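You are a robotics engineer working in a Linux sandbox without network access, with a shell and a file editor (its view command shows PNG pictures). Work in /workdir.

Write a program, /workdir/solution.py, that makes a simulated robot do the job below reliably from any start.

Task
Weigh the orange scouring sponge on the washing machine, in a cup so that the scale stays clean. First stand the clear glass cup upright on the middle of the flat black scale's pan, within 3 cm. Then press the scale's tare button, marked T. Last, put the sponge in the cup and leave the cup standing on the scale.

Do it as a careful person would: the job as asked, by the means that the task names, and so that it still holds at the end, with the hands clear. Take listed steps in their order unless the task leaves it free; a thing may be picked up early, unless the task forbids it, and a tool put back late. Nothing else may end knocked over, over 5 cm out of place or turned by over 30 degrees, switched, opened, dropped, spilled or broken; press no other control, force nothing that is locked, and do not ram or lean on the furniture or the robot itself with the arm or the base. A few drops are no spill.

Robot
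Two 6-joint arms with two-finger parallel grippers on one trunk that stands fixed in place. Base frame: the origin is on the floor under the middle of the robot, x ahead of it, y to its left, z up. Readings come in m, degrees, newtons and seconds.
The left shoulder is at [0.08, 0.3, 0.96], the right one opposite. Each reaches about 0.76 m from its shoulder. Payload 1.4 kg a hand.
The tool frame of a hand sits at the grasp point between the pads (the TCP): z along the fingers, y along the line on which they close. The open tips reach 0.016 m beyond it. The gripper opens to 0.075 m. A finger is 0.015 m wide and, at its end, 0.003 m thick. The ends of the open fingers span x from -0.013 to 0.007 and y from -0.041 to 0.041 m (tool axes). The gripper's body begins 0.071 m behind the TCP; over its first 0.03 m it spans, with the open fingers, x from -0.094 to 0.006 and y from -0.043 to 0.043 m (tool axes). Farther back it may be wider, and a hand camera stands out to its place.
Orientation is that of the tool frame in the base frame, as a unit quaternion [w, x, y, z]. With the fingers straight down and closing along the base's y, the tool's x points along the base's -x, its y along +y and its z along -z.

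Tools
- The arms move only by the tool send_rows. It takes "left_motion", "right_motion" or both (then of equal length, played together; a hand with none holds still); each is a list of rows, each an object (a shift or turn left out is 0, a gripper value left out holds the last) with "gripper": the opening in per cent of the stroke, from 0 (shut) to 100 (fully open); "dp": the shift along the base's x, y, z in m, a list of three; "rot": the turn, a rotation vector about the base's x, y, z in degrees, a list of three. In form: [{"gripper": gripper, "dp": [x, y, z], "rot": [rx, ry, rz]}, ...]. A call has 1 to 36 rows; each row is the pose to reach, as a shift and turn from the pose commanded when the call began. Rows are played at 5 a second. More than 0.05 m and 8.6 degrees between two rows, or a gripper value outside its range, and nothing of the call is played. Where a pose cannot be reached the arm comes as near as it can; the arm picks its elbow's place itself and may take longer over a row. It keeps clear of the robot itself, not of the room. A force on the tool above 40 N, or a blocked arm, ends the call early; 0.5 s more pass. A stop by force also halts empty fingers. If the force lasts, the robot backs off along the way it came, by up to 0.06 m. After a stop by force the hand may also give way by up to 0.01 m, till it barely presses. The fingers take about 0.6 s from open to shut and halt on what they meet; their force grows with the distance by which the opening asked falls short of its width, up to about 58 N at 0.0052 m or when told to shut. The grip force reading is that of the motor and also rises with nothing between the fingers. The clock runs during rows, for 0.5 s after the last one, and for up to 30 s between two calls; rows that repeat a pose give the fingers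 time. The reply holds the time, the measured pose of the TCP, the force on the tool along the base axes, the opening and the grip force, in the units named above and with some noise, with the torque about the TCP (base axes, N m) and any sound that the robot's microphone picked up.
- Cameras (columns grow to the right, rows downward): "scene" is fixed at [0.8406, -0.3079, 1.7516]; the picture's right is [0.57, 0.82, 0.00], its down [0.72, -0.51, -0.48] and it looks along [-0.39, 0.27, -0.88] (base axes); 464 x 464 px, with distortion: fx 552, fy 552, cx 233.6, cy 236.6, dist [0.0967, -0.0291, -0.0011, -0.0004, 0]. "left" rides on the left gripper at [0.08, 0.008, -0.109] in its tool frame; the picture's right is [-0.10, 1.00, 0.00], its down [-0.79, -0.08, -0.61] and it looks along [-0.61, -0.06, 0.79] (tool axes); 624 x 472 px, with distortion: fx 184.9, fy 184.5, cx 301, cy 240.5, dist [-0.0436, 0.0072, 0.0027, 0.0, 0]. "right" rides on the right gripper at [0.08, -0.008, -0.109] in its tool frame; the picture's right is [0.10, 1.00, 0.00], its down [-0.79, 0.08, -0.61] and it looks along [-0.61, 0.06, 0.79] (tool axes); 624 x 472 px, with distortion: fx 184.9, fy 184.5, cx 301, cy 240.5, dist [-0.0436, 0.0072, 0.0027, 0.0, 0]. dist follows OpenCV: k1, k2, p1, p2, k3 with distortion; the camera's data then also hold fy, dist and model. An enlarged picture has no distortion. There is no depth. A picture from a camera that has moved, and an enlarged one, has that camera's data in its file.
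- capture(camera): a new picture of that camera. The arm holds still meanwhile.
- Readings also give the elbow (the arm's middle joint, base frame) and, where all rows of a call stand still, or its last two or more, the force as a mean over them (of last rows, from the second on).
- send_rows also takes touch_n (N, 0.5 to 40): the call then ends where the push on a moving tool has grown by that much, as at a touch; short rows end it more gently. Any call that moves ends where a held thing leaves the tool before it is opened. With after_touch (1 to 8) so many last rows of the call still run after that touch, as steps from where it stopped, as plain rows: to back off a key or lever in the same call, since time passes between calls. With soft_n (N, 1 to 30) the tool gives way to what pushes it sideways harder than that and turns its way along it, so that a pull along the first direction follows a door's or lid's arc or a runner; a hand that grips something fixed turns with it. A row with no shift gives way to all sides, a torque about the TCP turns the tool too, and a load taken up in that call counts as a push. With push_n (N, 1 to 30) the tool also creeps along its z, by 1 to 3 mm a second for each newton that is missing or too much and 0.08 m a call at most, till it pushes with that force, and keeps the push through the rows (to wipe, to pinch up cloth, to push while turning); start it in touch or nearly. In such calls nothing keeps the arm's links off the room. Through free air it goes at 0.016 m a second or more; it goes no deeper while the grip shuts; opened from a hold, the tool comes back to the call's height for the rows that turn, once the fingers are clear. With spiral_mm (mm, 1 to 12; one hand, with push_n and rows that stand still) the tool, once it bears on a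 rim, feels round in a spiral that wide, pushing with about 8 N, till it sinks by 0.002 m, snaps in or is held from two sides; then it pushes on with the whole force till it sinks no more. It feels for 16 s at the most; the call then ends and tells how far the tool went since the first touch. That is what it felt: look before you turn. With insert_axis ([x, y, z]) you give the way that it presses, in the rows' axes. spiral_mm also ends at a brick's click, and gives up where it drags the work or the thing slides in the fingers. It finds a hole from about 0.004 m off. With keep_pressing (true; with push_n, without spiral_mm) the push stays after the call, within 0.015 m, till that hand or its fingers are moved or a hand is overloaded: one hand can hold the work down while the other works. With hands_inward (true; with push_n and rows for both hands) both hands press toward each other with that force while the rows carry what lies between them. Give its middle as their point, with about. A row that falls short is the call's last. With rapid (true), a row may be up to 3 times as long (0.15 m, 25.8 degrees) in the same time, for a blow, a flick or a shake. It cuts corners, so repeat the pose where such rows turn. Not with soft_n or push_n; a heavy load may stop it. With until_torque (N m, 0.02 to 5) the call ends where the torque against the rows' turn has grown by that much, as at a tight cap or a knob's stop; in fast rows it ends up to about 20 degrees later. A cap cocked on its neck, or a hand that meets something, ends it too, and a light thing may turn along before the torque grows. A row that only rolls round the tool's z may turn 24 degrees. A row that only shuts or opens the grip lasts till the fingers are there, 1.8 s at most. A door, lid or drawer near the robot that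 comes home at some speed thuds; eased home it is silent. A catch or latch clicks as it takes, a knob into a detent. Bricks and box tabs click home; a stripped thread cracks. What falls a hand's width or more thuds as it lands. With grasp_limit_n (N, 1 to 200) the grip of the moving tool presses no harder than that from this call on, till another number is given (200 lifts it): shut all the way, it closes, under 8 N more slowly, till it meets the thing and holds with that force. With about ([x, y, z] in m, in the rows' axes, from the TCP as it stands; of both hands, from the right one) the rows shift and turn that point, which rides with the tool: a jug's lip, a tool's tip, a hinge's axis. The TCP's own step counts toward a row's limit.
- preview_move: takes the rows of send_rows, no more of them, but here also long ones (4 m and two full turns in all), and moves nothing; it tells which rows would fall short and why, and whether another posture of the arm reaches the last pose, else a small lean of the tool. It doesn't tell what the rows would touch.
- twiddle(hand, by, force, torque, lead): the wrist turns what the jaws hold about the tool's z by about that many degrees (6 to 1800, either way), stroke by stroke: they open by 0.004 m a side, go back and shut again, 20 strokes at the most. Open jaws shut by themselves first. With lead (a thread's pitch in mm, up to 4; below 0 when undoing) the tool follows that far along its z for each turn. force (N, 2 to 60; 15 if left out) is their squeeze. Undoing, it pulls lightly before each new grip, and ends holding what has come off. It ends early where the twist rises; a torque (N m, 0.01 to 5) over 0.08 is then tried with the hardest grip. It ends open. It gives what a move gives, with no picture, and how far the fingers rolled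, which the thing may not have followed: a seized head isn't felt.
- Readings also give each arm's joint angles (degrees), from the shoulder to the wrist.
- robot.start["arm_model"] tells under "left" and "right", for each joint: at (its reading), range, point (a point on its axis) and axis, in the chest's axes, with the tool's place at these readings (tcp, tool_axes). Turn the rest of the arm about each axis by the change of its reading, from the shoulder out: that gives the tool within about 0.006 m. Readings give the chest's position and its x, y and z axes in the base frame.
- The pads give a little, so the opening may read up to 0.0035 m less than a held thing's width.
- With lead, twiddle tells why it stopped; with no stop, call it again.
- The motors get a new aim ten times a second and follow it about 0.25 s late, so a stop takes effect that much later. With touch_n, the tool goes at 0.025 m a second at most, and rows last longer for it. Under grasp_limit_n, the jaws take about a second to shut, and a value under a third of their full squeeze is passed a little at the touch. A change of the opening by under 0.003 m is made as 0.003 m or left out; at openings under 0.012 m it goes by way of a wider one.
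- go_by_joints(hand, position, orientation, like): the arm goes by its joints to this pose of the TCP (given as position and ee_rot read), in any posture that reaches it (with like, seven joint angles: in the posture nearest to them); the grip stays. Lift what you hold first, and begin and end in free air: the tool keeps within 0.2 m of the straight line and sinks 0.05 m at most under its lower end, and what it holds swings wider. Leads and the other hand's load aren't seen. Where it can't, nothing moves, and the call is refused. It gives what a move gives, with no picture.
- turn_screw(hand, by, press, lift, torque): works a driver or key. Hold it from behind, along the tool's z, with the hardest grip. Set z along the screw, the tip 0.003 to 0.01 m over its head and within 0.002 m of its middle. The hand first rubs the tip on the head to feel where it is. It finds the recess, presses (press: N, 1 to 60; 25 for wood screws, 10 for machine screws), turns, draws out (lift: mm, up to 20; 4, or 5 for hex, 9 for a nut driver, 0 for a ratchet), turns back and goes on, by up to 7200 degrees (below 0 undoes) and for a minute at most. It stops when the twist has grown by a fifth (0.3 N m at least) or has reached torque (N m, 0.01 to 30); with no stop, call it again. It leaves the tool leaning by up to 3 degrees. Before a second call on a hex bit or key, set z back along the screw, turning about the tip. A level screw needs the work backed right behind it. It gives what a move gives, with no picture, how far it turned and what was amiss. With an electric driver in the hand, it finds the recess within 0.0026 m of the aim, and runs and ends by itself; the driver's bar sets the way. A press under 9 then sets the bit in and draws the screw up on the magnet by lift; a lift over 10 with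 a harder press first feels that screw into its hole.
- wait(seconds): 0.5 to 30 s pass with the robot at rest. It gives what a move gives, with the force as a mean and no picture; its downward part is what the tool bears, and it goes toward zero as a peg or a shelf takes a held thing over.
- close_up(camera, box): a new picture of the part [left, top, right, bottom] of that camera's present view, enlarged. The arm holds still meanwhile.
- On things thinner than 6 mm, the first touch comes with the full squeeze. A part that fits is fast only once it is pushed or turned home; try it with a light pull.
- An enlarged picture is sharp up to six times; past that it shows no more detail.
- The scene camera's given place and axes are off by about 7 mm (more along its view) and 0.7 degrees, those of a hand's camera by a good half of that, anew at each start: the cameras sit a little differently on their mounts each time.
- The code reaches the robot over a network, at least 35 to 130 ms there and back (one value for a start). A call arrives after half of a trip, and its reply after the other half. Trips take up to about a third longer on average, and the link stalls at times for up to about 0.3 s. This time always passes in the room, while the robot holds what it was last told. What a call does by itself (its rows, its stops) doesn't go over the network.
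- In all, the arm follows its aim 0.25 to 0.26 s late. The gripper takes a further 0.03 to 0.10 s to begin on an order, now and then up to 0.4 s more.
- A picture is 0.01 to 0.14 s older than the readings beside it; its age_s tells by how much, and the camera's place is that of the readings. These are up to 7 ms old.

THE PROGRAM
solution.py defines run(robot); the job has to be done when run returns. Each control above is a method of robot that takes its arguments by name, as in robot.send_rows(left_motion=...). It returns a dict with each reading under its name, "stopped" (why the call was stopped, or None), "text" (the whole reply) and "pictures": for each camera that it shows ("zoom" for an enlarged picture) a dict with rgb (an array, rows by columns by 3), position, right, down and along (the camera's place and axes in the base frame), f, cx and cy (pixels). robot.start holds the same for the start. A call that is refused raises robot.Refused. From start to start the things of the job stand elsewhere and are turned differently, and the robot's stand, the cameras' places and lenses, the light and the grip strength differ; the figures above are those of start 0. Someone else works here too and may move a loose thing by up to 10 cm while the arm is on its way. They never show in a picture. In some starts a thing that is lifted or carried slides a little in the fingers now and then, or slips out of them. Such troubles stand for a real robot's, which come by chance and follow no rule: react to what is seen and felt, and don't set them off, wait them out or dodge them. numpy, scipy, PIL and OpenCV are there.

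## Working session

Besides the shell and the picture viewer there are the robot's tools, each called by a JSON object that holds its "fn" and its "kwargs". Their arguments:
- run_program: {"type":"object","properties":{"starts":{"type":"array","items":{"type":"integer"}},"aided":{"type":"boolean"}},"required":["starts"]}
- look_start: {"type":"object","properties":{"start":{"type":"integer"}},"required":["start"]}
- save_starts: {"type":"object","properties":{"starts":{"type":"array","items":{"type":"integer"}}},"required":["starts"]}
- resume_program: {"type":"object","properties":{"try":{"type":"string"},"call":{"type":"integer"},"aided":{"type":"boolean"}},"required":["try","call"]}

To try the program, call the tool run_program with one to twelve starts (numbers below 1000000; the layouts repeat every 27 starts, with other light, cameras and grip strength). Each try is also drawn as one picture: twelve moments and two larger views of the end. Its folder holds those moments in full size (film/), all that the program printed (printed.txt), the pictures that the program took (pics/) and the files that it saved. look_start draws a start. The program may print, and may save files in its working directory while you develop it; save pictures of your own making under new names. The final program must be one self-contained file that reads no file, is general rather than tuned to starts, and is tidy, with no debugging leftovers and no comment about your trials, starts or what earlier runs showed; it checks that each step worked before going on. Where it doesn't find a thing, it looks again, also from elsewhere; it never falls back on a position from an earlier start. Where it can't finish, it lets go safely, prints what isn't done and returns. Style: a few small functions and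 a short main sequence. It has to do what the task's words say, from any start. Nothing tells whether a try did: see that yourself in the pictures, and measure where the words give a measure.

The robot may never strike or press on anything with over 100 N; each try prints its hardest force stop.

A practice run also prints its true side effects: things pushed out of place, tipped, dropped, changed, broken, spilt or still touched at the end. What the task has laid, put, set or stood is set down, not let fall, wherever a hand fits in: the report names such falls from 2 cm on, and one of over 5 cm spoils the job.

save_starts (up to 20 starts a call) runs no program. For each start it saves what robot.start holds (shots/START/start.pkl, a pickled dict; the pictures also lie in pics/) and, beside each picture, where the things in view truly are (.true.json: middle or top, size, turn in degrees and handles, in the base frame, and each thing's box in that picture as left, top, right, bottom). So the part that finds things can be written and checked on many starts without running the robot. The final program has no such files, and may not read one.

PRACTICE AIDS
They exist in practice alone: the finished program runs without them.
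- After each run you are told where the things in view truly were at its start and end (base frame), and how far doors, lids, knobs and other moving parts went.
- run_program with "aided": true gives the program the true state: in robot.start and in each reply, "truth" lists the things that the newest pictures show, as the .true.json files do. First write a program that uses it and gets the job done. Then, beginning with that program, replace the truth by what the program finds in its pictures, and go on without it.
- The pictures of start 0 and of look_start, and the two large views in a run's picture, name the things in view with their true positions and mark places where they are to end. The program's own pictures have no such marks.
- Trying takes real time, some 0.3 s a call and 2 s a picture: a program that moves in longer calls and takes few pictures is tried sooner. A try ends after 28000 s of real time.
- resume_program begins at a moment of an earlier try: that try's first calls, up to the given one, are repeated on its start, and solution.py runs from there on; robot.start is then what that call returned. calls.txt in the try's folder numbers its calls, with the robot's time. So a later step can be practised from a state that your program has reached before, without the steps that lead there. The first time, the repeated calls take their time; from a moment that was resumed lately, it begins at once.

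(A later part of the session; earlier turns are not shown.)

```bash
cd /workdir && sed -n 760,1061p solution.py
```

```text
        heading = hand.bearing(cup)
        way = first_reached(hand, lambda way: [rim_pose(hand, cup - ahead(heading, way), 55)], np.arange(0.03, 0.07, 0.005))
        pulls = [ahead(heading + side, -(way or 0.07)) for side in sorted(range(-75, 76, 5), key=abs)]
        pull = max(pulls, key=lambda pull: min(room_at(scale, cup + pull), 0.03))
        hand.move(hand.p + pull, steeper(hand, 5), step=0.004)
        cup = cup + pull
    leave_flanks(hand)
    return cup


def stroke_nearer(hand, scale, cup):
    """Strokes a glass that the fingers cannot hold toward the robot with the side of the sponge, then puts that back."""
    def pose(back, aside, up=0.0):
        heading = hand.bearing(cup)
        return cup + ahead(heading, -back, side * aside, 0.095 + up), tool_axes(heading, 74)

    def stroked(side, times=1):
        return cup + times * ahead(hand.bearing(cup), -0.008, -0.03 * side)
    side = max((-1, 1), key=lambda side: room_at(scale, stroked(side, 3)))
    if take_sponge(hand, seek_sponge(hand, scale, None), short=0.02):
        hand.move(*pose(0.13, 0.07, 0.07), step=0.015)
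        for _ in range(4):
            hand.settle(*pose(0.075, 0.075, 0.03), step=0.012, within=0.003)
            seen = check_cup(hand, cup, FAINT, 0.024)
            if seen is None or hand.grip < 3 or hand.stretch(seen) < 0.765:
                break
            cup = seen
            if room_at(scale, stroked(side)) < min(room_at(scale, cup), 0.03):
                break
            hand.settle(*pose(0.034, 0.07), step=0.008)
            hand.move(*pose(0.034, 0.045), step=0.004)
            hand.move(*pose(0.074, 0.02), step=0.003)
            hand.move(*pose(0.08, 0.04, 0.02), step=0.008)
            cup = stroked(side)
        hand.move(*pose(0.13, 0.07, 0.07), step=0.015)
        put_back(hand)
    return cup


def nudge_cup(hand, scale, foot, axes):
    """Pushes a leaning glass off the scale's edge, by the raised side of its foot so that it does not topple.

    The hand leans away from the glass and keeps over the scale. Returns where the glass should be now."""
    out, tilt = unit(axes[:, 2] * [1, 1, 0]), np.arccos(axes[2, 2])
    heel, way = foot - CUP_FOOT * axes @ out, 2 * CUP_FOOT * np.cos(tilt) - SCALE_HEIGHT / np.tan(tilt) + 0.018
    display = placed(scale, np.r_[DISPLAY[0], 0])
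    heading = min(hand.bearing(heel) + np.array([-12, 12]), key=lambda to: apart(heel - ahead(to, 0.15), display))

    def pose(pitch, along, up=0.0):
        R = turn(np.cross(out, UP), 22) @ tool_axes(heading, pitch)
        p = np.r_[heel[:2], scale[0][2] + 0.007] + along * out - R @ TIP
        return np.r_[p[:2], max(p[2], lowest(R)) + up], R
    pitch = first_reached(hand, lambda pitch: [pose(pitch, -0.03, 0.11), pose(pitch, way)], range(28, 56)) or 56
    hand.jaws(0, grasp_limit_n=10)
    hand.move(*pose(pitch, -0.03, 0.11))
    hand.settle(*pose(pitch, -0.03, 0.05), step=0.012, within=0.003)
    if steer_by_cup(hand, foot, axes=axes):
        hand.settle(*pose(pitch, -0.022), step=0.012)
        hand.move(*pose(pitch, way), step=0.004)
        hand.move(*pose(pitch, way - 0.03, 0.02), step=0.006)
    hand.move(*pose(pitch, -0.02, 0.11))
    return ground(scale, heel + (way + CUP_FOOT) * out)


def carry_cup(hand, scale, cup, pan, pitch):
    """Takes the glass by its rim and stands it on the pan. Returns where it should be now."""
    grip = rim_pose(hand, cup, pitch)
    hand.jaws(0.034)
    hand.settle(*raised(hand, grip, 0.04), within=0.003)
    if not steer_by_cup(hand, cup, 0.45):
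        return cup
    hand.move(*grip, step=0.008)
    hand.jaws(0, 5, grasp_limit_n=45)
    grip = hand.p, grip[1]
    hand.taken_at, hand.load = grip, CUP_MASS
    lift, (p, R) = raised(hand, grip, pan[2] + 0.017 - ground(scale, cup)[2]), rim_pose(hand, pan, pitch)
    if hand.width > 0.002:
        hand.settle(*lift, step=0.012, within=0.005)
    if hand.width > 0.002 and hand.p[2] > lift[0][2] - 0.007:
        hand.settle(np.r_[p[:2], lift[0][2]], R, step=0.012, within=0.004)
        hand.locate(scale, far=0.035)
        foot = check_cup(hand, pan + hand.p - p, 0.3)
        p = p if foot is None else hand.p + pan - foot
    else:
        p, R = np.r_[hand.p[:2], grip[0][2]], hand.R
    if hand.width > 0.002:
        hand.move(p + 0.008 * UP, R, step=0.005)
        hand.move(p - 0.001 * UP, R, step=0.004)
        hand.load = 0.0
        hand.move(hand.p - 0.001 * UP, R)
    release(hand, 0.03)
    return ground(scale, hand.p + ahead(hand.bearing(hand.p), 0.01, CUP_RADIUS))


def release(hand, width):
    hand.jaws(width)
    hand.load, hand.taken_at = 0.0, None
    hand.move(*raised(hand, (hand.p, hand.R), 0.045), step=0.012)


def stand_cup(hand, scale, cup, within):
    """Sees to it that the glass stands that near the pan's middle, and returns its foot."""
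    pan, pinch_reach = placed(scale, PAN), 0.79
    for _ in range(14):
        cup, axes = seek_cup(hand, scale, cup)
        if axes is not UPRIGHT:
            cup = nudge_cup(hand, scale, cup, axes)
            continue
        if apart(cup, pan) < within:
            return cup
        pitch = first_reached(hand, lambda pitch: [raised(hand, rim_pose(hand, foot, pitch), height)
                                                   for foot in (cup, pan) for height in (0, 0.04)], range(25, 68))
        if pitch:
            cup = carry_cup(hand, scale, cup, pan, pitch)
        elif hand.stretch(cup) > 0.81:
            raise Unfinished("the glass is out of reach")
        elif hand.stretch(cup) > pinch_reach:
            cup, pinch_reach = stroke_nearer(hand, scale, cup), 0.79
        else:
            cup, pinch_reach = draw_nearer(hand, scale, cup), max(0.77, pinch_reach - 0.008)
    raise Unfinished("the glass does not stand on the middle of the pan")


# ---- The tare button

def press_tare(hand, scale):
    button = placed(scale, TARE)

    def pose(pitch, height):
        R = tool_axes(hand.bearing(button), pitch)
        return button + height * UP - R @ TIP, R
    pitch = first_reached(hand, lambda pitch: [pose(pitch, 0), pose(pitch, 0.12)], range(30, 56)) or 56
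    hand.move(*pose(pitch, 0.12))
    hand.jaws(0, grasp_limit_n=10)
    for depth in (0.008, 0.014, 0.02, 0.026):
        hand.move(*pose(pitch, 0.06), step=0.015)
        hand.locate(scale)
        hand.settle(*pose(pitch, 0.008), step=0.015)
        hand.move(*pose(pitch, -depth), step=0.004)
        clicked = "click" in hand.heard
        if clicked:
            break
    hand.move(*pose(pitch, 0.12), step=0.015)
    if not clicked:
        raise Unfinished("the tare button did not click")


# ---- The sponge

def take_sponge(hand, sponge, short=0.0):
    """Pinches the sponge across its thickness, that far short of its middle, and lifts it.

    Returns the hand's pitch and the sponge's near lower edge in tool axes, or None."""
    top, radial = sponge[0], hand.bearing(sponge[0])
    along = radial + (np.degrees(np.arctan2(sponge[1][1, 1], sponge[1][0, 1])) - radial + 90) % 180 - 90

    def pose(pitch, back=0.0, up=0.0):
        """At the edge of its reach the hand stands more askew, and the fingers turn the sponge as they slide in."""
        skew = np.interp(pitch, [45, 58], [20, 30])
        heading = along + np.clip(radial - along, -skew, skew)
        depth = min(0.022, pinch_pose(top, heading, pitch, 0)[0][2] - lowest(tool_axes(heading, pitch)))
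        slide = depth * np.tan(np.radians(pitch)) / 2
        p, R = pinch_pose(top + ahead(heading, slide) - ahead(along, slide + short), heading, pitch, depth)
        return raised(hand, (p + back * (depth + 0.006) * R[:, 2] / R[2, 2], R), up)
    pitch = first_reached(hand, lambda pitch: [pose(pitch), pose(pitch, up=0.075)], range(10, 70))
    if pitch is None:
        raise Unfinished("the sponge is out of reach")
    hand.jaws(np.interp(pitch, [30, 58], [0.055, 0.06]))
    hand.move(*pose(pitch, 1, 0.075))
    hand.settle(*pose(pitch, 1, np.interp(pitch, [30, 58], [0.012, 0.07])), step=0.015, within=0.003)
    seen = spot_sponge(hand, top, 0.015)
    if seen is None or apart(seen[0], top) > 0.02:
        hand.move(*pose(pitch, 1, 0.075))
        return None
    top = seen[0]
    hand.settle(*pose(pitch, 1), step=0.01)
    hand.move(*pose(pitch), step=0.005)
    hand.jaws(0.018, grasp_limit_n=200)
    lengthwise = unit(np.cross(hand.R[:, 1], UP))
    hand.taken_at, edge = pose(pitch), hand.R.T @ (top - SPONGE_LENGTH / 2 * lengthwise - SPONGE_HEIGHT * UP - hand.p)
    hand.move(*pose(pitch, up=0.075), step=0.012)
    if hand.grip > 3:
        return pitch, edge * [1, 0, 1]
    put_back(hand)


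def mouth_pose(cup, heading, pitch, forward, up):
    """The TCP that far beyond the middle of the glass's mouth, and that high over it."""
    return cup + ahead(heading, forward, 0, CUP_HEIGHT + up), tool_axes(heading, pitch)


def insert_sponge(hand, cup, heading, taken, edge):
    """Lowers the held sponge, tipped so that its near lower edge leads, till it rests cornerwise in the glass's mouth."""
    def pose(pitch, height):
        tip = np.radians(2 * (pitch - taken))
        p, R = mouth_pose(cup, heading, pitch, -0.035 * np.cos(tip), height - 0.035 * np.sin(tip))
        return p - R @ edge, R
    wanted = min(taken + 45, 84)
    pitch = first_reached(hand, lambda pitch: [pose(pitch, 0.05), pose(pitch, 0)],
                          sorted(range(taken + 10, 86), key=lambda pitch: abs(pitch - wanted)))
    if pitch is None:
        raise Unfinished("the glass is out of reach with the sponge")
    p, R = pose(pitch, 0.05)
    partly = Rotation.from_rotvec(0.4 * turn_between(hand.R, R), True).as_matrix() @ hand.R
    hand.move(np.r_[(0.6 * hand.p + 0.4 * p)[:2], p[2] + 0.005], partly, step=0.015)
    hand.settle(p, R, step=0.015, within=0.003)
    if not steer_by_cup(hand, cup):
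        return put_back(hand)
    hand.settle(*pose(pitch, 0.036), step=0.005)
    hand.move(*pose(pitch, -0.008), step=0.004)
    release(hand, 0.055)


def turn_sponge(hand, cup, heading):
    """Takes a new grip on the sponge that rests cornerwise in the glass's mouth, turns it onto its end and lowers it in."""
    def grip(pitch, up=0.0):
        return mouth_pose(cup, heading, pitch, 0.017, 0.026 + up)

    def turned(by, depth):
        """The sponge's end is over the middle of the mouth, its lowest edge that deep in it."""
        cos, sin = np.cos(np.radians(43 + by)), np.sin(np.radians(43 + by))
        p, R = mouth_pose(cup, heading, pitch + by, 0.002 + 0.054 * cos, 0.054 * sin + 0.03 * cos - depth)
        return np.r_[p[:2], max(p[2], lowest(R) + 0.008)], R
    pitch = first_reached(hand, lambda pitch: [grip(pitch), grip(pitch, 0.03)], range(25, 66)) or 66
    by = min(47, 90 - pitch)
    hand.jaws(0.066)
    hand.settle(*raised(hand, grip(pitch), 0.055), within=0.003)
    if not steer_by_cup(hand, cup):
        return
    hand.move(*grip(pitch), step=0.008)
    hand.jaws(0.018, grasp_limit_n=200)
    hand.move(*turned(17, 0.008), step=0.006)
    hand.move(*turned(by, 0.006), step=0.006)
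    hand.move(*turned(by, 0.044), step=0.004)
    release(hand, 0.05)


def push_sponge(hand, cup, heading):
    """Presses the sponge farther down into the glass with the sides of the fingers."""
    def pose(up):
        p, R = mouth_pose(cup, heading, 65, 0.008, up)
        return p - R @ TIP, R
    hand.settle(*pose(0.055), within=0.003)
    hand.jaws(0.016)
    if steer_by_cup(hand, cup):
        hand.move(*pose(0.035), step=0.005)
        hand.load = -0.3
        hand.move(*pose(-0.006), step=0.004)
        hand.load = 0.0
        hand.move(*pose(0.055), step=0.012)


def put_sponge(hand, scale, cup):
    """Sees to it that the sponge is down in the glass, and the glass still on the middle of the pan."""
    near, heading = None, hand.bearing(cup)
    for _ in range(10):
        cup = stand_cup(hand, scale, cup, within=0.024)
        filled, out = sponge_at_cup(hand, cup)
        if filled < 0.12:
            sponge = seek_sponge(hand, scale, near)
            near, grip = sponge[0], take_sponge(hand, sponge)
            heading = max(hand.bearing(cup) + np.array([-12, 12]), key=lambda way: apart(cup - ahead(way, 0.12), near))
            if grip:
                insert_sponge(hand, cup, heading, *grip)
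        elif out > 0.09:
            turn_sponge(hand, cup, heading)
        elif out > 0.02:
            push_sponge(hand, cup, heading)
        else:
            return
    raise Unfinished("the sponge is not down in the glass")


def put_back(hand):
    """Sets what the hand still holds down where it took it."""
    if hand.taken_at:
        p, R = hand.taken_at
        height = max(0.0, hand.p[2] - p[2])
        hand.move(*raised(hand, (p, R), height), step=0.012)
        hand.move(p + min(height, 0.065) * UP, R, step=0.008)
        hand.move(p, R, step=0.006)
        release(hand, hand.width + 0.025)


def run(robot):
    hands = free_hands(robot)
    to_do = ["stand the glass on the scale", "press tare", "put the sponge in the glass"]
    try:
        for hand in hands:
            park(hand)
        hand, scale = survey(robot, hands)
        cup = stand_cup(hand, scale, spot_cup(Scene(robot), scale, scale[0], 0.33), within=0.014)
        to_do.pop(0)
        press_tare(hand, scale)
        to_do.pop(0)
        put_sponge(hand, scale, cup)
        print("Done: the sponge is in the glass on the tared scale.")
    except (Unfinished, robot.Refused) as trouble:
        print(f"Not done: {', '.join(to_do)} ({trouble}).")
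    for hand in hands:
        put_back(hand)
        park(hand)
```

{"fn": "run_program", "kwargs": {"starts": [324,325,326,327,328,329,330,331,332,333,334,335]}}

```text
start 324: the program ran to its end; ended at 278 s after 189 calls; force stops 0; side effects: none; picture: runs/073_start324/film.png
truly, at the start (base frame, m): tumbler middle [0.768, -0.049, 0.896], turned -52.0 degrees; kitchen scale pan top [0.6, -0.147, 0.868], turned -135.0 degrees; kitchen scale tare button middle [0.487, -0.112, 0.869], slid to -0.0 (shut 0.0, open 0.002); scouring sponge middle [0.5, -0.255, 0.884]; tumbler top [0.768, -0.049, 0.862], turned -52.0 degrees; hand soap bottle middle [0.461, -0.359, 0.922], turned -135.0 degrees; soap basket middle [0.5, -0.257, 0.88], turned -123.0 degrees; hand soap pump middle [0.448, -0.372, 1.025], slid to -0.0 (shut 0.0, open 0.013); washing powder box middle [0.527, -0.416, 0.956], turned -135.0 degrees; kitchen scale middle [0.587, -0.134, 0.859], turned -135.0 degrees; washing machine programme dial middle [0.463, -0.031, 0.768], turned to 0.0 degrees (shut 0.0, open 300.0); rag box middle [0.693, -0.46, 0.951], turned -135.0 degrees; detergent drawer middle [0.644, 0.068, 0.767], slid to -0.0 (shut 0.0, open 0.13)
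truly, at the end (base frame, m): tumbler middle [0.604, -0.146, 0.914], turned -64.0 degrees; kitchen scale pan top [0.6, -0.147, 0.868], turned -135.0 degrees; kitchen scale tare button middle [0.487, -0.112, 0.869], slid to -0.0 (shut 0.0, open 0.002); scouring sponge middle [0.603, -0.146, 0.92]; tumbler top [0.604, -0.146, 0.88], turned -64.0 degrees; hand soap pump middle [0.448, -0.372, 1.025], slid to -0.0 (shut 0.0, open 0.013); hand soap bottle middle [0.461, -0.359, 0.922], turned -135.0 degrees; washing machine start button middle [0.288, -0.211, 0.776], slid to -0.0 (shut 0.0, open 0.004); soap basket middle [0.501, -0.257, 0.88], turned -123.0 degrees; washing powder box middle [0.527, -0.416, 0.956], turned -135.0 degrees; kitchen scale middle [0.587, -0.134, 0.859], turned -135.0 degrees; washing machine programme dial middle [0.463, -0.031, 0.768], turned to 0.0 degrees (shut 0.0, open 300.0)
truly, parts that move: kitchen scale tare button slides from 0 (shut) to 2 (open) mm: -0 at the start, -0 to 2 on the way, -0 at the end; hand soap pump slides from 0 (shut) to 13 (open) mm: -0 at the start, -0 to -0 on the way, -0 at the end; washing machine programme dial turns from 0 (shut) to 300 (open) degrees: 0 at the start, 0 to 0 on the way, 0 at the end; detergent drawer slides from 0 (shut) to 130 (open) mm: -0 at the start, -0 to -0 on the way, -0 at the end; washing machine door turns from 0 (shut) to 92 (open) degrees: -0 at the start, -0 to -0 on the way, -0 at the end; washing machine start button slides from 0 (shut) to 4 (open) mm: -0 at the start, -0 to -0 on the way, -0 at the end
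Done: the sponge is in the glass on the tared scale.

start 325: the program ran to its end; ended at 208 s after 138 calls; force stops 0; side effects: none; picture: runs/073_start325/film.png
truly, at the start (base frame, m): tumbler middle [0.722, 0.351, 0.896], turned 111.0 degrees; kitchen scale pan top [0.678, 0.17, 0.868], turned -90.0 degrees; kitchen scale tare button middle [0.574, 0.115, 0.869], slid to -0.0 (shut 0.0, open 0.002); scouring sponge middle [0.684, 0.023, 0.884]; tumbler top [0.722, 0.351, 0.862], turned 111.0 degrees; detergent drawer middle [0.557, 0.353, 0.767], slid to -0.0 (shut 0.0, open 0.13); washing machine programme dial middle [0.499, 0.155, 0.768], turned to 0.0 degrees (shut 0.0, open 300.0); washing machine start button middle [0.503, -0.095, 0.776], slid to -0.0 (shut 0.0, open 0.004); kitchen scale middle [0.66, 0.17, 0.859], turned -90.0 degrees; soap basket middle [0.685, 0.022, 0.88], turned -78.0 degrees; hand soap bottle middle [0.73, -0.078, 0.922], turned -90.0 degrees; hand soap pump middle [0.73, -0.096, 1.025], slid to -0.0 (shut 0.0, open 0.013)
truly, at the end (base frame, m): tumbler middle [0.679, 0.168, 0.914], turned 82.0 degrees; kitchen scale pan top [0.678, 0.17, 0.868], turned -90.0 degrees; kitchen scale tare button middle [0.574, 0.115, 0.869], slid to -0.0 (shut 0.0, open 0.002); scouring sponge middle [0.679, 0.167, 0.922]; tumbler top [0.679, 0.168, 0.88], turned 82.0 degrees; washing machine programme dial middle [0.499, 0.155, 0.768], turned to 0.0 degrees (shut 0.0, open 300.0); detergent drawer middle [0.557, 0.353, 0.767], slid to -0.0 (shut 0.0, open 0.13)
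truly, parts that move: kitchen scale tare button slides from 0 (shut) to 2 (open) mm: -0 at the start, -0 to 1.2 on the way, -0 at the end; detergent drawer slides from 0 (shut) to 130 (open) mm: -0 at the start, -0 to -0 on the way, -0 at the end; washing machine programme dial turns from 0 (shut) to 300 (open) degrees: 0 at the start, 0 to 0 on the way, 0 at the end; washing machine start button slides from 0 (shut) to 4 (open) mm: -0 at the start, -0 to -0 on the way, -0 at the end; hand soap pump slides from 0 (shut) to 13 (open) mm: -0 at the start, -0 to -0 on the way, -0 at the end; washing machine door turns from 0 (shut) to 92 (open) degrees: -0 at the start, -0 to -0 on the way, -0 at the end
Done: the sponge is in the glass on the tared scale.

start 326: the program ran to its end; ended at 141 s after 90 calls; force stops 0; side effects: none; picture: runs/073_start326/film.png
truly, at the start (base frame, m): tumbler middle [0.533, 0.514, 0.896], turned -44.0 degrees; kitchen scale pan top [0.528, 0.32, 0.868], turned -90.0 degrees; kitchen scale tare button middle [0.424, 0.265, 0.869], slid to -0.0 (shut 0.0, open 0.002); scouring sponge middle [0.534, 0.173, 0.884]; tumbler top [0.533, 0.514, 0.862], turned -44.0 degrees; washing machine programme dial middle [0.349, 0.305, 0.768], turned to 0.0 degrees (shut 0.0, open 300.0); kitchen scale middle [0.51, 0.32, 0.859], turned -90.0 degrees; detergent drawer middle [0.407, 0.503, 0.767], slid to -0.0 (shut 0.0, open 0.13); soap basket middle [0.535, 0.172, 0.88], turned -78.0 degrees; washing machine start button middle [0.353, 0.055, 0.776], slid to -0.0 (shut 0.0, open 0.004); hand soap bottle middle [0.58, 0.072, 0.922], turned -90.0 degrees; hand soap pump middle [0.58, 0.054, 1.025], slid to -0.0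 (shut 0.0, open 0.013); washing powder box middle [0.667, 0.078, 0.956], turned -90.0 degrees; washing machine door middle [0.346, 0.304, 0.455], turned to -0.0 degrees (shut 0.0, open 92.0)
truly, at the end (base frame, m): tumbler middle [0.528, 0.318, 0.914], turned -63.0 degrees; kitchen scale pan top [0.528, 0.32, 0.868], turned -90.0 degrees; kitchen scale tare button middle [0.424, 0.265, 0.869], slid to -0.0 (shut 0.0, open 0.002); scouring sponge middle [0.528, 0.318, 0.921]; tumbler top [0.528, 0.318, 0.88], turned -63.0 degrees; washing machine programme dial middle [0.349, 0.305, 0.768], turned to 0.0 degrees (shut 0.0, open 300.0); kitchen scale middle [0.51, 0.32, 0.859], turned -90.0 degrees; soap basket middle [0.535, 0.172, 0.88], turned -78.0 degrees; detergent drawer middle [0.407, 0.503, 0.767], slid to -0.0 (shut 0.0, open 0.13); washing machine start button middle [0.353, 0.055, 0.776], slid to -0.0 (shut 0.0, open 0.004); hand soap pump middle [0.58, 0.054, 1.025], slid to -0.0 (shut 0.0, open 0.013); hand soap bottle middle [0.58, 0.072, 0.922], turned -90.0 degrees
truly, parts that move: kitchen scale tare button slides from 0 (shut) to 2 (open) mm: -0 at the start, -0 to 2 on the way, -0 at the end; washing machine programme dial turns from 0 (shut) to 300 (open) degrees: 0 at the start, 0 to 0 on the way, 0 at the end; detergent drawer slides from 0 (shut) to 130 (open) mm: -0 at the start, -0 to -0 on the way, -0 at the end; washing machine start button slides from 0 (shut) to 4 (open) mm: -0 at the start, -0 to -0 on the way, -0 at the end; hand soap pump slides from 0 (shut) to 13 (open) mm: -0 at the start, -0 to -0 on the way, -0 at the end; washing machine door turns from 0 (shut) to 92 (open) degrees: -0 at the start, -0 to -0 on the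 way, -0 at the end
Done: the sponge is in the glass on the tared scale.

start 327: the program ran to its end; ended at 141 s after 92 calls; force stops 0; side effects: none; picture: runs/073_start327/film.png
truly, at the start (base frame, m): tumbler middle [0.59, 0.507, 0.896], turned 142.0 degrees; kitchen scale pan top [0.528, 0.32, 0.868], turned -90.0 degrees; kitchen scale tare button middle [0.424, 0.265, 0.869], slid to -0.0 (shut 0.0, open 0.002); scouring sponge middle [0.534, 0.173, 0.884]; tumbler top [0.59, 0.507, 0.862], turned 142.0 degrees; washing machine programme dial middle [0.349, 0.305, 0.768], turned to 0.0 degrees (shut 0.0, open 300.0); kitchen scale middle [0.51, 0.32, 0.859], turned -90.0 degrees; detergent drawer middle [0.407, 0.503, 0.767], slid to -0.0 (shut 0.0, open 0.13); soap basket middle [0.535, 0.172, 0.88], turned -78.0 degrees; washing machine start button middle [0.353, 0.055, 0.776], slid to -0.0 (shut 0.0, open 0.004); hand soap bottle middle [0.58, 0.072, 0.922], turned -90.0 degrees; hand soap pump middle [0.58, 0.054, 1.025], slid to -0.0 (shut 0.0, open 0.013); washing powder box middle [0.667, 0.078, 0.956], turned -90.0 degrees; washing machine door middle [0.346, 0.304, 0.455], turned to -0.0 degrees (shut 0.0, open 92.0)
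truly, at the end (base frame, m): tumbler middle [0.536, 0.32, 0.914], turned 120.0 degrees; kitchen scale pan top [0.528, 0.32, 0.868], turned -90.0 degrees; kitchen scale tare button middle [0.424, 0.265, 0.869], slid to -0.0 (shut 0.0, open 0.002); scouring sponge middle [0.535, 0.32, 0.921]; tumbler top [0.536, 0.32, 0.88], turned 120.0 degrees; washing machine programme dial middle [0.349, 0.305, 0.768], turned to 0.0 degrees (shut 0.0, open 300.0); kitchen scale middle [0.51, 0.32, 0.859], turned -90.0 degrees; soap basket middle [0.535, 0.172, 0.88], turned -78.0 degrees; detergent drawer middle [0.407, 0.503, 0.767], slid to -0.0 (shut 0.0, open 0.13); washing machine start button middle [0.353, 0.055, 0.776], slid to -0.0 (shut 0.0, open 0.004); hand soap pump middle [0.58, 0.054, 1.025], slid to -0.0 (shut 0.0, open 0.013); hand soap bottle middle [0.58, 0.072, 0.922], turned -90.0 degrees
truly, parts that move: kitchen scale tare button slides from 0 (shut) to 2 (open) mm: -0 at the start, -0 to 2 on the way, -0 at the end; washing machine programme dial turns from 0 (shut) to 300 (open) degrees: 0 at the start, 0 to 0 on the way, 0 at the end; detergent drawer slides from 0 (shut) to 130 (open) mm: -0 at the start, -0 to -0 on the way, -0 at the end; washing machine start button slides from 0 (shut) to 4 (open) mm: -0 at the start, -0 to -0 on the way, -0 at the end; hand soap pump slides from 0 (shut) to 13 (open) mm: -0 at the start, -0 to -0 on the way, -0 at the end; washing machine door turns from 0 (shut) to 92 (open) degrees: -0 at the start, -0 to -0 on the way, -0 at the end
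Done: the sponge is in the glass on the tared scale.

start 328: the program ran to its end; ended at 157 s after 102 calls; force stops 0; side effects: none; picture: runs/073_start328/film.png
truly, at the start (base frame, m): tumbler middle [0.46, 0.552, 0.896], turned -173.0 degrees; kitchen scale pan top [0.528, 0.32, 0.868], turned -90.0 degrees; kitchen scale tare button middle [0.424, 0.265, 0.869], slid to -0.0 (shut 0.0, open 0.002); scouring sponge middle [0.534, 0.173, 0.884]; tumbler top [0.46, 0.552, 0.862], turned -173.0 degrees; washing machine programme dial middle [0.349, 0.305, 0.768], turned to 0.0 degrees (shut 0.0, open 300.0); kitchen scale middle [0.51, 0.32, 0.859], turned -90.0 degrees; detergent drawer middle [0.407, 0.503, 0.767], slid to -0.0 (shut 0.0, open 0.13); soap basket middle [0.535, 0.172, 0.88], turned -78.0 degrees; washing machine start button middle [0.353, 0.055, 0.776], slid to -0.0 (shut 0.0, open 0.004); hand soap bottle middle [0.58, 0.072, 0.922], turned -90.0 degrees; hand soap pump middle [0.58, 0.054, 1.025], slid to -0.0 (shut 0.0, open 0.013); washing powder box middle [0.667, 0.078, 0.956], turned -90.0 degrees; washing machine door middle [0.346, 0.304, 0.455], turned to -0.0 degrees (shut 0.0, open 92.0)
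truly, at the end (base frame, m): tumbler middle [0.526, 0.318, 0.914], turned 157.0 degrees; kitchen scale pan top [0.528, 0.32, 0.868], turned -90.0 degrees; kitchen scale tare button middle [0.424, 0.265, 0.869], slid to -0.0 (shut 0.0, open 0.002); scouring sponge middle [0.526, 0.317, 0.926]; tumbler top [0.526, 0.318, 0.88], turned 157.0 degrees; washing machine programme dial middle [0.349, 0.305, 0.768], turned to 0.0 degrees (shut 0.0, open 300.0); kitchen scale middle [0.51, 0.32, 0.859], turned -90.0 degrees; soap basket middle [0.535, 0.172, 0.88], turned -78.0 degrees; washing machine start button middle [0.353, 0.055, 0.776], slid to -0.0 (shut 0.0, open 0.004); detergent drawer middle [0.407, 0.503, 0.767], slid to -0.0 (shut 0.0, open 0.13); hand soap pump middle [0.58, 0.054, 1.025], slid to -0.0 (shut 0.0, open 0.013); hand soap bottle middle [0.58, 0.072, 0.922], turned -90.0 degrees
truly, parts that move: kitchen scale tare button slides from 0 (shut) to 2 (open) mm: -0 at the start, -0 to 2 on the way, -0 at the end; washing machine programme dial turns from 0 (shut) to 300 (open) degrees: 0 at the start, 0 to 0 on the way, 0 at the end; detergent drawer slides from 0 (shut) to 130 (open) mm: -0 at the start, -0 to -0 on the way, -0 at the end; washing machine start button slides from 0 (shut) to 4 (open) mm: -0 at the start, -0 to -0 on the way, -0 at the end; hand soap pump slides from 0 (shut) to 13 (open) mm: -0 at the start, -0 to -0 on the way, -0 at the end; washing machine door turns from 0 (shut) to 92 (open) degrees: -0 at the start, -0 to -0 on the way, -0 at the end
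Done: the sponge is in the glass on the tared scale.

start 329: the program ran to its end; ended at 184 s after 122 calls; force stops 0; side effects: none; picture: runs/073_start329/film.png
truly, at the start (base frame, m): tumbler middle [0.686, 0.04, 0.896], turned 69.0 degrees; kitchen scale pan top [0.6, -0.147, 0.868], turned -135.0 degrees; kitchen scale tare button middle [0.487, -0.112, 0.869], slid to -0.0 (shut 0.0, open 0.002); scouring sponge middle [0.5, -0.255, 0.884]; tumbler top [0.686, 0.04, 0.862], turned 69.0 degrees; washing machine start button middle [0.288, -0.211, 0.776], slid to -0.0 (shut 0.0, open 0.004); hand soap bottle middle [0.461, -0.359, 0.922], turned -135.0 degrees; soap basket middle [0.5, -0.257, 0.88], turned -123.0 degrees; hand soap pump middle [0.448, -0.372, 1.025], slid to -0.0 (shut 0.0, open 0.013); washing powder box middle [0.527, -0.416, 0.956], turned -135.0 degrees; kitchen scale middle [0.587, -0.134, 0.859], turned -135.0 degrees; washing machine programme dial middle [0.463, -0.031, 0.768], turned to 0.0 degrees (shut 0.0, open 300.0); rag box middle [0.693, -0.46, 0.951], turned -135.0 degrees; detergent drawer middle [0.644, 0.068, 0.767], slid to -0.0 (shut 0.0, open 0.13)
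truly, at the end (base frame, m): tumbler middle [0.611, -0.142, 0.914], turned 44.0 degrees; kitchen scale pan top [0.6, -0.147, 0.868], turned -135.0 degrees; kitchen scale tare button middle [0.487, -0.112, 0.869], slid to -0.0 (shut 0.0, open 0.002); scouring sponge middle [0.61, -0.142, 0.923]; tumbler top [0.611, -0.142, 0.88], turned 44.0 degrees; hand soap pump middle [0.448, -0.372, 1.025], slid to -0.0 (shut 0.0, open 0.013); hand soap bottle middle [0.461, -0.359, 0.922], turned -135.0 degrees; washing machine start button middle [0.288, -0.211, 0.776], slid to -0.0 (shut 0.0, open 0.004); soap basket middle [0.5, -0.257, 0.88], turned -123.0 degrees; washing powder box middle [0.527, -0.416, 0.956], turned -135.0 degrees; kitchen scale middle [0.587, -0.134, 0.859], turned -135.0 degrees; washing machine programme dial middle [0.463, -0.031, 0.768], turned to 0.0 degrees (shut 0.0, open 300.0)
truly, parts that move: kitchen scale tare button slides from 0 (shut) to 2 (open) mm: -0 at the start, -0 to 2 on the way, -0 at the end; washing machine start button slides from 0 (shut) to 4 (open) mm: -0 at the start, -0 to -0 on the way, -0 at the end; hand soap pump slides from 0 (shut) to 13 (open) mm: -0 at the start, -0 to -0 on the way, -0 at the end; washing machine programme dial turns from 0 (shut) to 300 (open) degrees: 0 at the start, 0 to 0 on the way, 0 at the end; detergent drawer slides from 0 (shut) to 130 (open) mm: -0 at the start, -0 to -0 on the way, -0 at the end; washing machine door turns from 0 (shut) to 92 (open) degrees: -0 at the start, -0 to -0 on the way, -0 at the end
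Done: the sponge is in the glass on the tared scale.

start 330: the program ran to its end; ended at 155 s after 110 calls; force stops 0; side effects: none; picture: runs/073_start330/film.png
truly, at the start (base frame, m): tumbler middle [0.442, 0.492, 0.896], turned -66.0 degrees; kitchen scale pan top [0.528, 0.27, 0.868], turned -90.0 degrees; kitchen scale tare button middle [0.424, 0.215, 0.869], slid to -0.0 (shut 0.0, open 0.002); scouring sponge middle [0.534, 0.123, 0.884]; tumbler top [0.442, 0.492, 0.862], turned -66.0 degrees; washing machine programme dial middle [0.349, 0.255, 0.768], turned to 0.0 degrees (shut 0.0, open 300.0); kitchen scale middle [0.51, 0.27, 0.859], turned -90.0 degrees; detergent drawer middle [0.407, 0.453, 0.767], slid to -0.0 (shut 0.0, open 0.13); soap basket middle [0.535, 0.122, 0.88], turned -78.0 degrees; washing machine start button middle [0.353, 0.005, 0.776], slid to -0.0 (shut 0.0, open 0.004); hand soap bottle middle [0.58, 0.022, 0.922], turned -90.0 degrees; hand soap pump middle [0.58, 0.004, 1.025], slid to -0.0 (shut 0.0, open 0.013); washing powder box middle [0.667, 0.028, 0.956], turned -90.0 degrees; washing machine door middle [0.346, 0.254, 0.455], turned to -0.0 degrees (shut 0.0, open 92.0)
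truly, at the end (base frame, m): tumbler middle [0.528, 0.266, 0.914], turned -96.0 degrees; kitchen scale pan top [0.528, 0.27, 0.868], turned -90.0 degrees; kitchen scale tare button middle [0.424, 0.215, 0.869], slid to -0.0 (shut 0.0, open 0.002); scouring sponge middle [0.528, 0.266, 0.922]; tumbler top [0.528, 0.266, 0.88], turned -96.0 degrees; washing machine programme dial middle [0.349, 0.255, 0.768], turned to 0.0 degrees (shut 0.0, open 300.0); kitchen scale middle [0.51, 0.27, 0.859], turned -90.0 degrees; detergent drawer middle [0.407, 0.453, 0.767], slid to -0.0 (shut 0.0, open 0.13); soap basket middle [0.535, 0.122, 0.88], turned -78.0 degrees; washing machine start button middle [0.353, 0.005, 0.776], slid to -0.0 (shut 0.0, open 0.004); hand soap pump middle [0.58, 0.004, 1.025], slid to -0.0 (shut 0.0, open 0.013); hand soap bottle middle [0.58, 0.022, 0.922], turned -90.0 degrees
truly, parts that move: kitchen scale tare button slides from 0 (shut) to 2 (open) mm: -0 at the start, -0 to 2 on the way, -0 at the end; washing machine programme dial turns from 0 (shut) to 300 (open) degrees: 0 at the start, 0 to 0 on the way, 0 at the end; detergent drawer slides from 0 (shut) to 130 (open) mm: -0 at the start, -0 to -0 on the way, -0 at the end; washing machine start button slides from 0 (shut) to 4 (open) mm: -0 at the start, -0 to -0 on the way, -0 at the end; hand soap pump slides from 0 (shut) to 13 (open) mm: -0 at the start, -0 to -0 on the way, -0 at the end; washing machine door turns from 0 (shut) to 92 (open) degrees: -0 at the start, -0 to -0 on the way, -0 at the end
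Done: the sponge is in the glass on the tared scale.

start 331: the program ran to its end; ended at 139 s after 91 calls; force stops 0; side effects: none; picture: runs/073_start331/film.png
truly, at the start (base frame, m): tumbler middle [0.522, 0.509, 0.896], turned -66.0 degrees; kitchen scale pan top [0.528, 0.32, 0.868], turned -90.0 degrees; kitchen scale tare button middle [0.424, 0.265, 0.869], slid to -0.0 (shut 0.0, open 0.002); scouring sponge middle [0.534, 0.173, 0.884]; tumbler top [0.522, 0.509, 0.862], turned -66.0 degrees; washing machine programme dial middle [0.349, 0.305, 0.768], turned to 0.0 degrees (shut 0.0, open 300.0); kitchen scale middle [0.51, 0.32, 0.859], turned -90.0 degrees; detergent drawer middle [0.407, 0.503, 0.767], slid to -0.0 (shut 0.0, open 0.13); soap basket middle [0.535, 0.172, 0.88], turned -78.0 degrees; washing machine start button middle [0.353, 0.055, 0.776], slid to -0.0 (shut 0.0, open 0.004); hand soap bottle middle [0.58, 0.072, 0.922], turned -90.0 degrees; hand soap pump middle [0.58, 0.054, 1.025], slid to -0.0 (shut 0.0, open 0.013); washing powder box middle [0.667, 0.078, 0.956], turned -90.0 degrees; washing machine door middle [0.346, 0.304, 0.455], turned to -0.0 degrees (shut 0.0, open 92.0)
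truly, at the end (base frame, m): tumbler middle [0.533, 0.316, 0.914], turned -93.0 degrees; kitchen scale pan top [0.528, 0.32, 0.868], turned -90.0 degrees; kitchen scale tare button middle [0.424, 0.265, 0.869], slid to -0.0 (shut 0.0, open 0.002); scouring sponge middle [0.533, 0.316, 0.923]; tumbler top [0.533, 0.316, 0.88], turned -93.0 degrees; washing machine programme dial middle [0.349, 0.305, 0.768], turned to 0.0 degrees (shut 0.0, open 300.0); kitchen scale middle [0.51, 0.32, 0.859], turned -90.0 degrees; soap basket middle [0.535, 0.172, 0.88], turned -78.0 degrees; detergent drawer middle [0.407, 0.503, 0.767], slid to -0.0 (shut 0.0, open 0.13); washing machine start button middle [0.353, 0.055, 0.776], slid to -0.0 (shut 0.0, open 0.004); hand soap pump middle [0.58, 0.054, 1.025], slid to -0.0 (shut 0.0, open 0.013); hand soap bottle middle [0.58, 0.072, 0.922], turned -90.0 degrees
truly, parts that move: kitchen scale tare button slides from 0 (shut) to 2 (open) mm: -0 at the start, -0 to 2 on the way, -0 at the end; washing machine programme dial turns from 0 (shut) to 300 (open) degrees: 0 at the start, 0 to 0 on the way, 0 at the end; detergent drawer slides from 0 (shut) to 130 (open) mm: -0 at the start, -0 to -0 on the way, -0 at the end; washing machine start button slides from 0 (shut) to 4 (open) mm: -0 at the start, -0 to -0 on the way, -0 at the end; hand soap pump slides from 0 (shut) to 13 (open) mm: -0 at the start, -0 to -0 on the way, -0 at the end; washing machine door turns from 0 (shut) to 92 (open) degrees: -0 at the start, -0 to -0 on the way, -0 at the end
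Done: the sponge is in the glass on the tared scale.

start 332: the program ran to its end; ended at 148 s after 93 calls; force stops 0; side effects: none; picture: runs/073_start332/film.png
truly, at the start (base frame, m): tumbler middle [0.532, 0.481, 0.896], turned 93.0 degrees; kitchen scale pan top [0.528, 0.32, 0.868], turned -90.0 degrees; kitchen scale tare button middle [0.424, 0.265, 0.869], slid to -0.0 (shut 0.0, open 0.002); scouring sponge middle [0.534, 0.173, 0.884]; washing machine programme dial middle [0.349, 0.305, 0.768], turned to 0.0 degrees (shut 0.0, open 300.0); kitchen scale middle [0.51, 0.32, 0.859], turned -90.0 degrees; detergent drawer middle [0.407, 0.503, 0.767], slid to -0.0 (shut 0.0, open 0.13); soap basket middle [0.535, 0.172, 0.88], turned -78.0 degrees; washing machine start button middle [0.353, 0.055, 0.776], slid to -0.0 (shut 0.0, open 0.004); hand soap bottle middle [0.58, 0.072, 0.922], turned -90.0 degrees; hand soap pump middle [0.58, 0.054, 1.025], slid to -0.0 (shut 0.0, open 0.013); washing powder box middle [0.667, 0.078, 0.956], turned -90.0 degrees; washing machine door middle [0.346, 0.304, 0.455], turned to -0.0 degrees (shut 0.0, open 92.0)
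truly, at the end (base frame, m): tumbler middle [0.53, 0.317, 0.914], turned 72.0 degrees; kitchen scale pan top [0.528, 0.32, 0.868], turned -90.0 degrees; kitchen scale tare button middle [0.424, 0.265, 0.869], slid to -0.0 (shut 0.0, open 0.002); scouring sponge middle [0.53, 0.318, 0.925]; tumbler top [0.53, 0.317, 0.88], turned 72.0 degrees; washing machine programme dial middle [0.349, 0.305, 0.768], turned to 0.0 degrees (shut 0.0, open 300.0); kitchen scale middle [0.51, 0.32, 0.859], turned -90.0 degrees; soap basket middle [0.535, 0.172, 0.88], turned -78.0 degrees; washing machine start button middle [0.353, 0.055, 0.776], slid to -0.0 (shut 0.0, open 0.004); detergent drawer middle [0.407, 0.503, 0.767], slid to -0.0 (shut 0.0, open 0.13); hand soap pump middle [0.58, 0.054, 1.025], slid to -0.0 (shut 0.0, open 0.013); hand soap bottle middle [0.58, 0.072, 0.922], turned -90.0 degrees
truly, parts that move: kitchen scale tare button slides from 0 (shut) to 2 (open) mm: -0 at the start, -0 to 2 on the way, -0 at the end; washing machine programme dial turns from 0 (shut) to 300 (open) degrees: 0 at the start, 0 to 0 on the way, 0 at the end; detergent drawer slides from 0 (shut) to 130 (open) mm: -0 at the start, -0 to -0 on the way, -0 at the end; washing machine start button slides from 0 (shut) to 4 (open) mm: -0 at the start, -0 to -0 on the way, -0 at the end; hand soap pump slides from 0 (shut) to 13 (open) mm: -0 at the start, -0 to -0 on the way, -0 at the end; washing machine door turns from 0 (shut) to 92 (open) degrees: -0 at the start, -0 to -0 on the way, -0 at the end
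Done: the sponge is in the glass on the tared scale.

start 333: the program ran to its end; ended at 251 s after 171 calls; force stops 0; side effects: none; picture: runs/073_start333/film.png
truly, at the start (base frame, m): tumbler middle [0.701, 0.006, 0.896], turned -50.0 degrees; kitchen scale pan top [0.6, -0.147, 0.868], turned -135.0 degrees; kitchen scale tare button middle [0.487, -0.112, 0.869], slid to -0.0 (shut 0.0, open 0.002); scouring sponge middle [0.5, -0.255, 0.884]; tumbler top [0.701, 0.006, 0.862], turned -50.0 degrees; hand soap bottle middle [0.461, -0.359, 0.922], turned -135.0 degrees; soap basket middle [0.5, -0.257, 0.88], turned -123.0 degrees; hand soap pump middle [0.448, -0.372, 1.025], slid to -0.0 (shut 0.0, open 0.013); washing powder box middle [0.527, -0.416, 0.956], turned -135.0 degrees; kitchen scale middle [0.587, -0.134, 0.859], turned -135.0 degrees; washing machine programme dial middle [0.463, -0.031, 0.768], turned to 0.0 degrees (shut 0.0, open 300.0); rag box middle [0.693, -0.46, 0.951], turned -135.0 degrees; detergent drawer middle [0.644, 0.068, 0.767], slid to -0.0 (shut 0.0, open 0.13)
truly, at the end (base frame, m): tumbler middle [0.616, -0.156, 0.914], turned -80.0 degrees; kitchen scale pan top [0.6, -0.147, 0.868], turned -135.0 degrees; kitchen scale tare button middle [0.487, -0.112, 0.869], slid to -0.0 (shut 0.0, open 0.002); scouring sponge middle [0.615, -0.156, 0.923]; tumbler top [0.616, -0.156, 0.88], turned -80.0 degrees; hand soap pump middle [0.448, -0.372, 1.025], slid to -0.0 (shut 0.0, open 0.013); hand soap bottle middle [0.461, -0.359, 0.922], turned -135.0 degrees; washing machine start button middle [0.288, -0.211, 0.776], slid to -0.0 (shut 0.0, open 0.004); soap basket middle [0.5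, -0.257, 0.88], turned -123.0 degrees; washing powder box middle [0.527, -0.416, 0.956], turned -135.0 degrees; kitchen scale middle [0.587, -0.134, 0.859], turned -135.0 degrees; washing machine programme dial middle [0.463, -0.031, 0.768], turned to 0.0 degrees (shut 0.0, open 300.0)
truly, parts that move: kitchen scale tare button slides from 0 (shut) to 2 (open) mm: -0 at the start, -0 to 2 on the way, -0 at the end; hand soap pump slides from 0 (shut) to 13 (open) mm: -0 at the start, -0 to -0 on the way, -0 at the end; washing machine programme dial turns from 0 (shut) to 300 (open) degrees: 0 at the start, 0 to 0 on the way, 0 at the end; detergent drawer slides from 0 (shut) to 130 (open) mm: -0 at the start, -0 to -0 on the way, -0 at the end; washing machine door turns from 0 (shut) to 92 (open) degrees: -0 at the start, -0 to -0 on the way, -0 at the end; washing machine start button slides from 0 (shut) to 4 (open) mm: -0 at the start, -0 to -0 on the way, -0 at the end
Done: the sponge is in the glass on the tared scale.

start 334: the program ran to its end; ended at 275 s after 204 calls; force stops 0; side effects: tumbler tipped; picture: runs/073_start334/film.png
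truly, at the start (base frame, m): tumbler middle [0.584, 0.273, 0.896], turned 127.0 degrees; kitchen scale pan top [0.528, 0.12, 0.868], turned -90.0 degrees; kitchen scale tare button middle [0.424, 0.065, 0.869], slid to -0.0 (shut 0.0, open 0.002); scouring sponge middle [0.534, -0.027, 0.884]; tumbler top [0.584, 0.273, 0.862], turned 127.0 degrees; detergent drawer middle [0.407, 0.303, 0.767], slid to -0.0 (shut 0.0, open 0.13); washing machine start button middle [0.353, -0.145, 0.776], slid to -0.0 (shut 0.0, open 0.004); washing machine programme dial middle [0.349, 0.105, 0.768], turned to 0.0 degrees (shut 0.0, open 300.0); hand soap bottle middle [0.58, -0.128, 0.922], turned -90.0 degrees; kitchen scale middle [0.51, 0.12, 0.859], turned -90.0 degrees; hand soap pump middle [0.58, -0.146, 1.025], slid to -0.0 (shut 0.0, open 0.013); soap basket middle [0.535, -0.028, 0.88], turned -78.0 degrees; washing powder box middle [0.667, -0.122, 0.956], turned -90.0 degrees
truly, at the end (base frame, m): tumbler middle [0.513, 0.31, 0.888], turned 8.0 degrees; kitchen scale pan top [0.528, 0.12, 0.868], turned -90.0 degrees; kitchen scale tare button middle [0.424, 0.065, 0.869], slid to -0.0 (shut 0.0, open 0.002); scouring sponge middle [0.536, -0.03, 0.884]; tumbler top [0.513, 0.276, 0.886], turned 8.0 degrees; detergent drawer middle [0.407, 0.303, 0.767], slid to -0.0 (shut 0.0, open 0.13); washing machine programme dial middle [0.349, 0.105, 0.768], turned to 0.0 degrees (shut 0.0, open 300.0); kitchen scale middle [0.51, 0.12, 0.859], turned -90.0 degrees; washing machine start button middle [0.353, -0.145, 0.776], slid to -0.0 (shut 0.0, open 0.004); hand soap pump middle [0.58, -0.146, 1.025], slid to -0.0 (shut 0.0, open 0.013); hand soap bottle middle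 [0.58, -0.128, 0.923], turned -90.0 degrees; soap basket middle [0.535, -0.028, 0.88], turned -78.0 degrees; washing powder box middle [0.667, -0.122, 0.956], turned -90.0 degrees
truly, parts that move: kitchen scale tare button slides from 0 (shut) to 2 (open) mm: -0 at the start, -0 to -0 on the way, -0 at the end; detergent drawer slides from 0 (shut) to 130 (open) mm: -0 at the start, -0 to -0 on the way, -0 at the end; washing machine start button slides from 0 (shut) to 4 (open) mm: -0 at the start, -0 to -0 on the way, -0 at the end; washing machine programme dial turns from 0 (shut) to 300 (open) degrees: 0 at the start, 0 to 0 on the way, 0 at the end; hand soap pump slides from 0 (shut) to 13 (open) mm: -0 at the start, -0 to -0 on the way, -0 at the end
Not done: stand the glass on the scale, press tare, put the sponge in the glass (the glass is not to be seen standing).

start 335: the program ran to its end; ended at 147 s after 92 calls; force stops 0; side effects: none; picture: runs/073_start335/film.png
truly, at the start (base frame, m): tumbler middle [0.513, 0.536, 0.896], turned -173.0 degrees; kitchen scale pan top [0.528, 0.32, 0.868], turned -90.0 degrees; kitchen scale tare button middle [0.424, 0.265, 0.869], slid to -0.0 (shut 0.0, open 0.002); scouring sponge middle [0.534, 0.173, 0.884]; tumbler top [0.513, 0.536, 0.862], turned -173.0 degrees; washing machine programme dial middle [0.349, 0.305, 0.768], turned to 0.0 degrees (shut 0.0, open 300.0); kitchen scale middle [0.51, 0.32, 0.859], turned -90.0 degrees; detergent drawer middle [0.407, 0.503, 0.767], slid to -0.0 (shut 0.0, open 0.13); soap basket middle [0.535, 0.172, 0.88], turned -78.0 degrees; washing machine start button middle [0.353, 0.055, 0.776], slid to -0.0 (shut 0.0, open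 0.004); hand soap bottle middle [0.58, 0.072, 0.922], turned -90.0 degrees; hand soap pump middle [0.58, 0.054, 1.025], slid to -0.0 (shut 0.0, open 0.013); washing powder box middle [0.667, 0.078, 0.956], turned -90.0 degrees; washing machine door middle [0.346, 0.304, 0.455], turned to -0.0 degrees (shut 0.0, open 92.0)
truly, at the end (base frame, m): tumbler middle [0.529, 0.318, 0.914], turned 160.0 degrees; kitchen scale pan top [0.528, 0.32, 0.868], turned -90.0 degrees; kitchen scale tare button middle [0.424, 0.265, 0.869], slid to -0.0 (shut 0.0, open 0.002); scouring sponge middle [0.53, 0.317, 0.925]; tumbler top [0.529, 0.318, 0.88], turned 160.0 degrees; washing machine programme dial middle [0.349, 0.305, 0.768], turned to 0.0 degrees (shut 0.0, open 300.0); kitchen scale middle [0.51, 0.32, 0.859], turned -90.0 degrees; soap basket middle [0.535, 0.172, 0.88], turned -78.0 degrees; washing machine start button middle [0.353, 0.055, 0.776], slid to -0.0 (shut 0.0, open 0.004); detergent drawer middle [0.407, 0.503, 0.767], slid to -0.0 (shut 0.0, open 0.13); hand soap pump middle [0.58, 0.054, 1.025], slid to -0.0 (shut 0.0, open 0.013); hand soap bottle middle [0.58, 0.072, 0.922], turned -90.0 degrees
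truly, parts that move: kitchen scale tare button slides from 0 (shut) to 2 (open) mm: -0 at the start, -0 to 2 on the way, -0 at the end; washing machine programme dial turns from 0 (shut) to 300 (open) degrees: 0 at the start, 0 to 0 on the way, 0 at the end; detergent drawer slides from 0 (shut) to 130 (open) mm: -0 at the start, -0 to -0 on the way, -0 at the end; washing machine start button slides from 0 (shut) to 4 (open) mm: -0 at the start, -0 to -0 on the way, -0 at the end; hand soap pump slides from 0 (shut) to 13 (open) mm: -0 at the start, -0 to -0 on the way, -0 at the end; washing machine door turns from 0 (shut) to 92 (open) degrees: -0 at the start, -0 to -0 on the way, -0 at the end
Done: the sponge is in the glass on the tared scale.
```

```bash
cd /workdir && cmp solution.py final_073.py && ls runs/073_start334 && cat runs/073_start334/calls.txt | cut -c1-200 | head -120
```

```text
calls.txt
film
film.png
pics
printed.txt
solution.py
1 2.8 s send_rows
2 2.9 s capture
3 3.0 s capture
4 8.1 s send_rows
5 8.1 s close_up
6 8.4 s capture
7 8.5 s capture
8 8.6 s close_up
9 10.5 s close_up
10 12.7 s send_rows
11 12.8 s capture
12 12.9 s close_up
13 14.4 s send_rows
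14 17.8 s send_rows
15 19.4 s send_rows
16 19.5 s close_up
17 20.2 s close_up
18 22.3 s send_rows
19 23.9 s send_rows
20 25.4 s send_rows
21 27.0 s send_rows
22 27.1 s close_up
23 27.5 s close_up
24 29.3 s send_rows
25 29.4 s close_up
26 29.7 s close_up
27 31.5 s send_rows
28 33.0 s send_rows
29 34.4 s send_rows
30 35.7 s send_rows
31 35.8 s close_up
32 36.1 s close_up
33 37.5 s send_rows
34 39.5 s send_rows
35 41.1 s send_rows
36 42.5 s send_rows
37 43.8 s send_rows
38 45.6 s send_rows
39 48.1 s send_rows
40 48.1 s capture
41 48.3 s close_up
42 53.5 s send_rows
43 53.6 s capture
44 53.7 s close_up
45 59.5 s send_rows
46 59.5 s close_up
47 62.1 s send_rows
48 66.1 s send_rows
49 68.0 s send_rows
50 69.5 s send_rows
51 69.5 s close_up
52 71.8 s send_rows
53 73.4 s send_rows
54 75.1 s send_rows
55 76.7 s send_rows
56 79.2 s send_rows
57 80.8 s send_rows
58 83.4 s send_rows
59 87.2 s send_rows
60 89.6 s send_rows
61 91.0 s send_rows
62 92.5 s send_rows
63 92.6 s close_up
64 95.5 s send_rows
65 96.9 s send_rows
66 98.2 s send_rows
67 99.8 s send_rows
68 102.2 s send_rows
69 107.0 s send_rows
70 108.8 s send_rows
71 110.2 s send_rows
72 111.6 s send_rows
73 111.7 s close_up
74 115.1 s send_rows
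75 116.6 s send_rows
76 118.0 s send_rows
77 119.3 s send_rows
78 121.7 s send_rows
79 126.5 s send_rows
80 128.5 s send_rows
81 129.9 s send_rows
82 131.3 s send_rows
83 131.4 s close_up
84 134.2 s send_rows
85 139.1 s send_rows
86 141.7 s send_rows
87 145.1 s send_rows
88 146.5 s send_rows
89 148.5 s send_rows
90 151.5 s send_rows
91 151.6 s capture
92 151.7 s close_up
93 153.4 s send_rows
94 156.8 s send_rows
95 156.9 s close_up
96 157.6 s close_up
97 159.8 s send_rows
98 159.9 s close_up
99 160.3 s close_up
100 162.0 s send_rows
101 163.5 s send_rows
102 163.6 s close_up
103 163.9 s close_up
104 165.5 s send_rows
105 165.6 s close_up
106 165.8 s close_up
107 167.8 s send_rows
108 169.8 s send_rows
109 171.5 s send_rows
110 172.9 s send_rows
111 175.5 s send_rows
112 177.3 s send_rows
113 182.1 s send_rows
114 183.3 s send_rows
115 185.3 s send_rows
116 186.9 s send_rows
117 188.2 s send_rows
118 189.6 s send_rows
119 191.4 s send_rows
120 193.5 s send_rows
```

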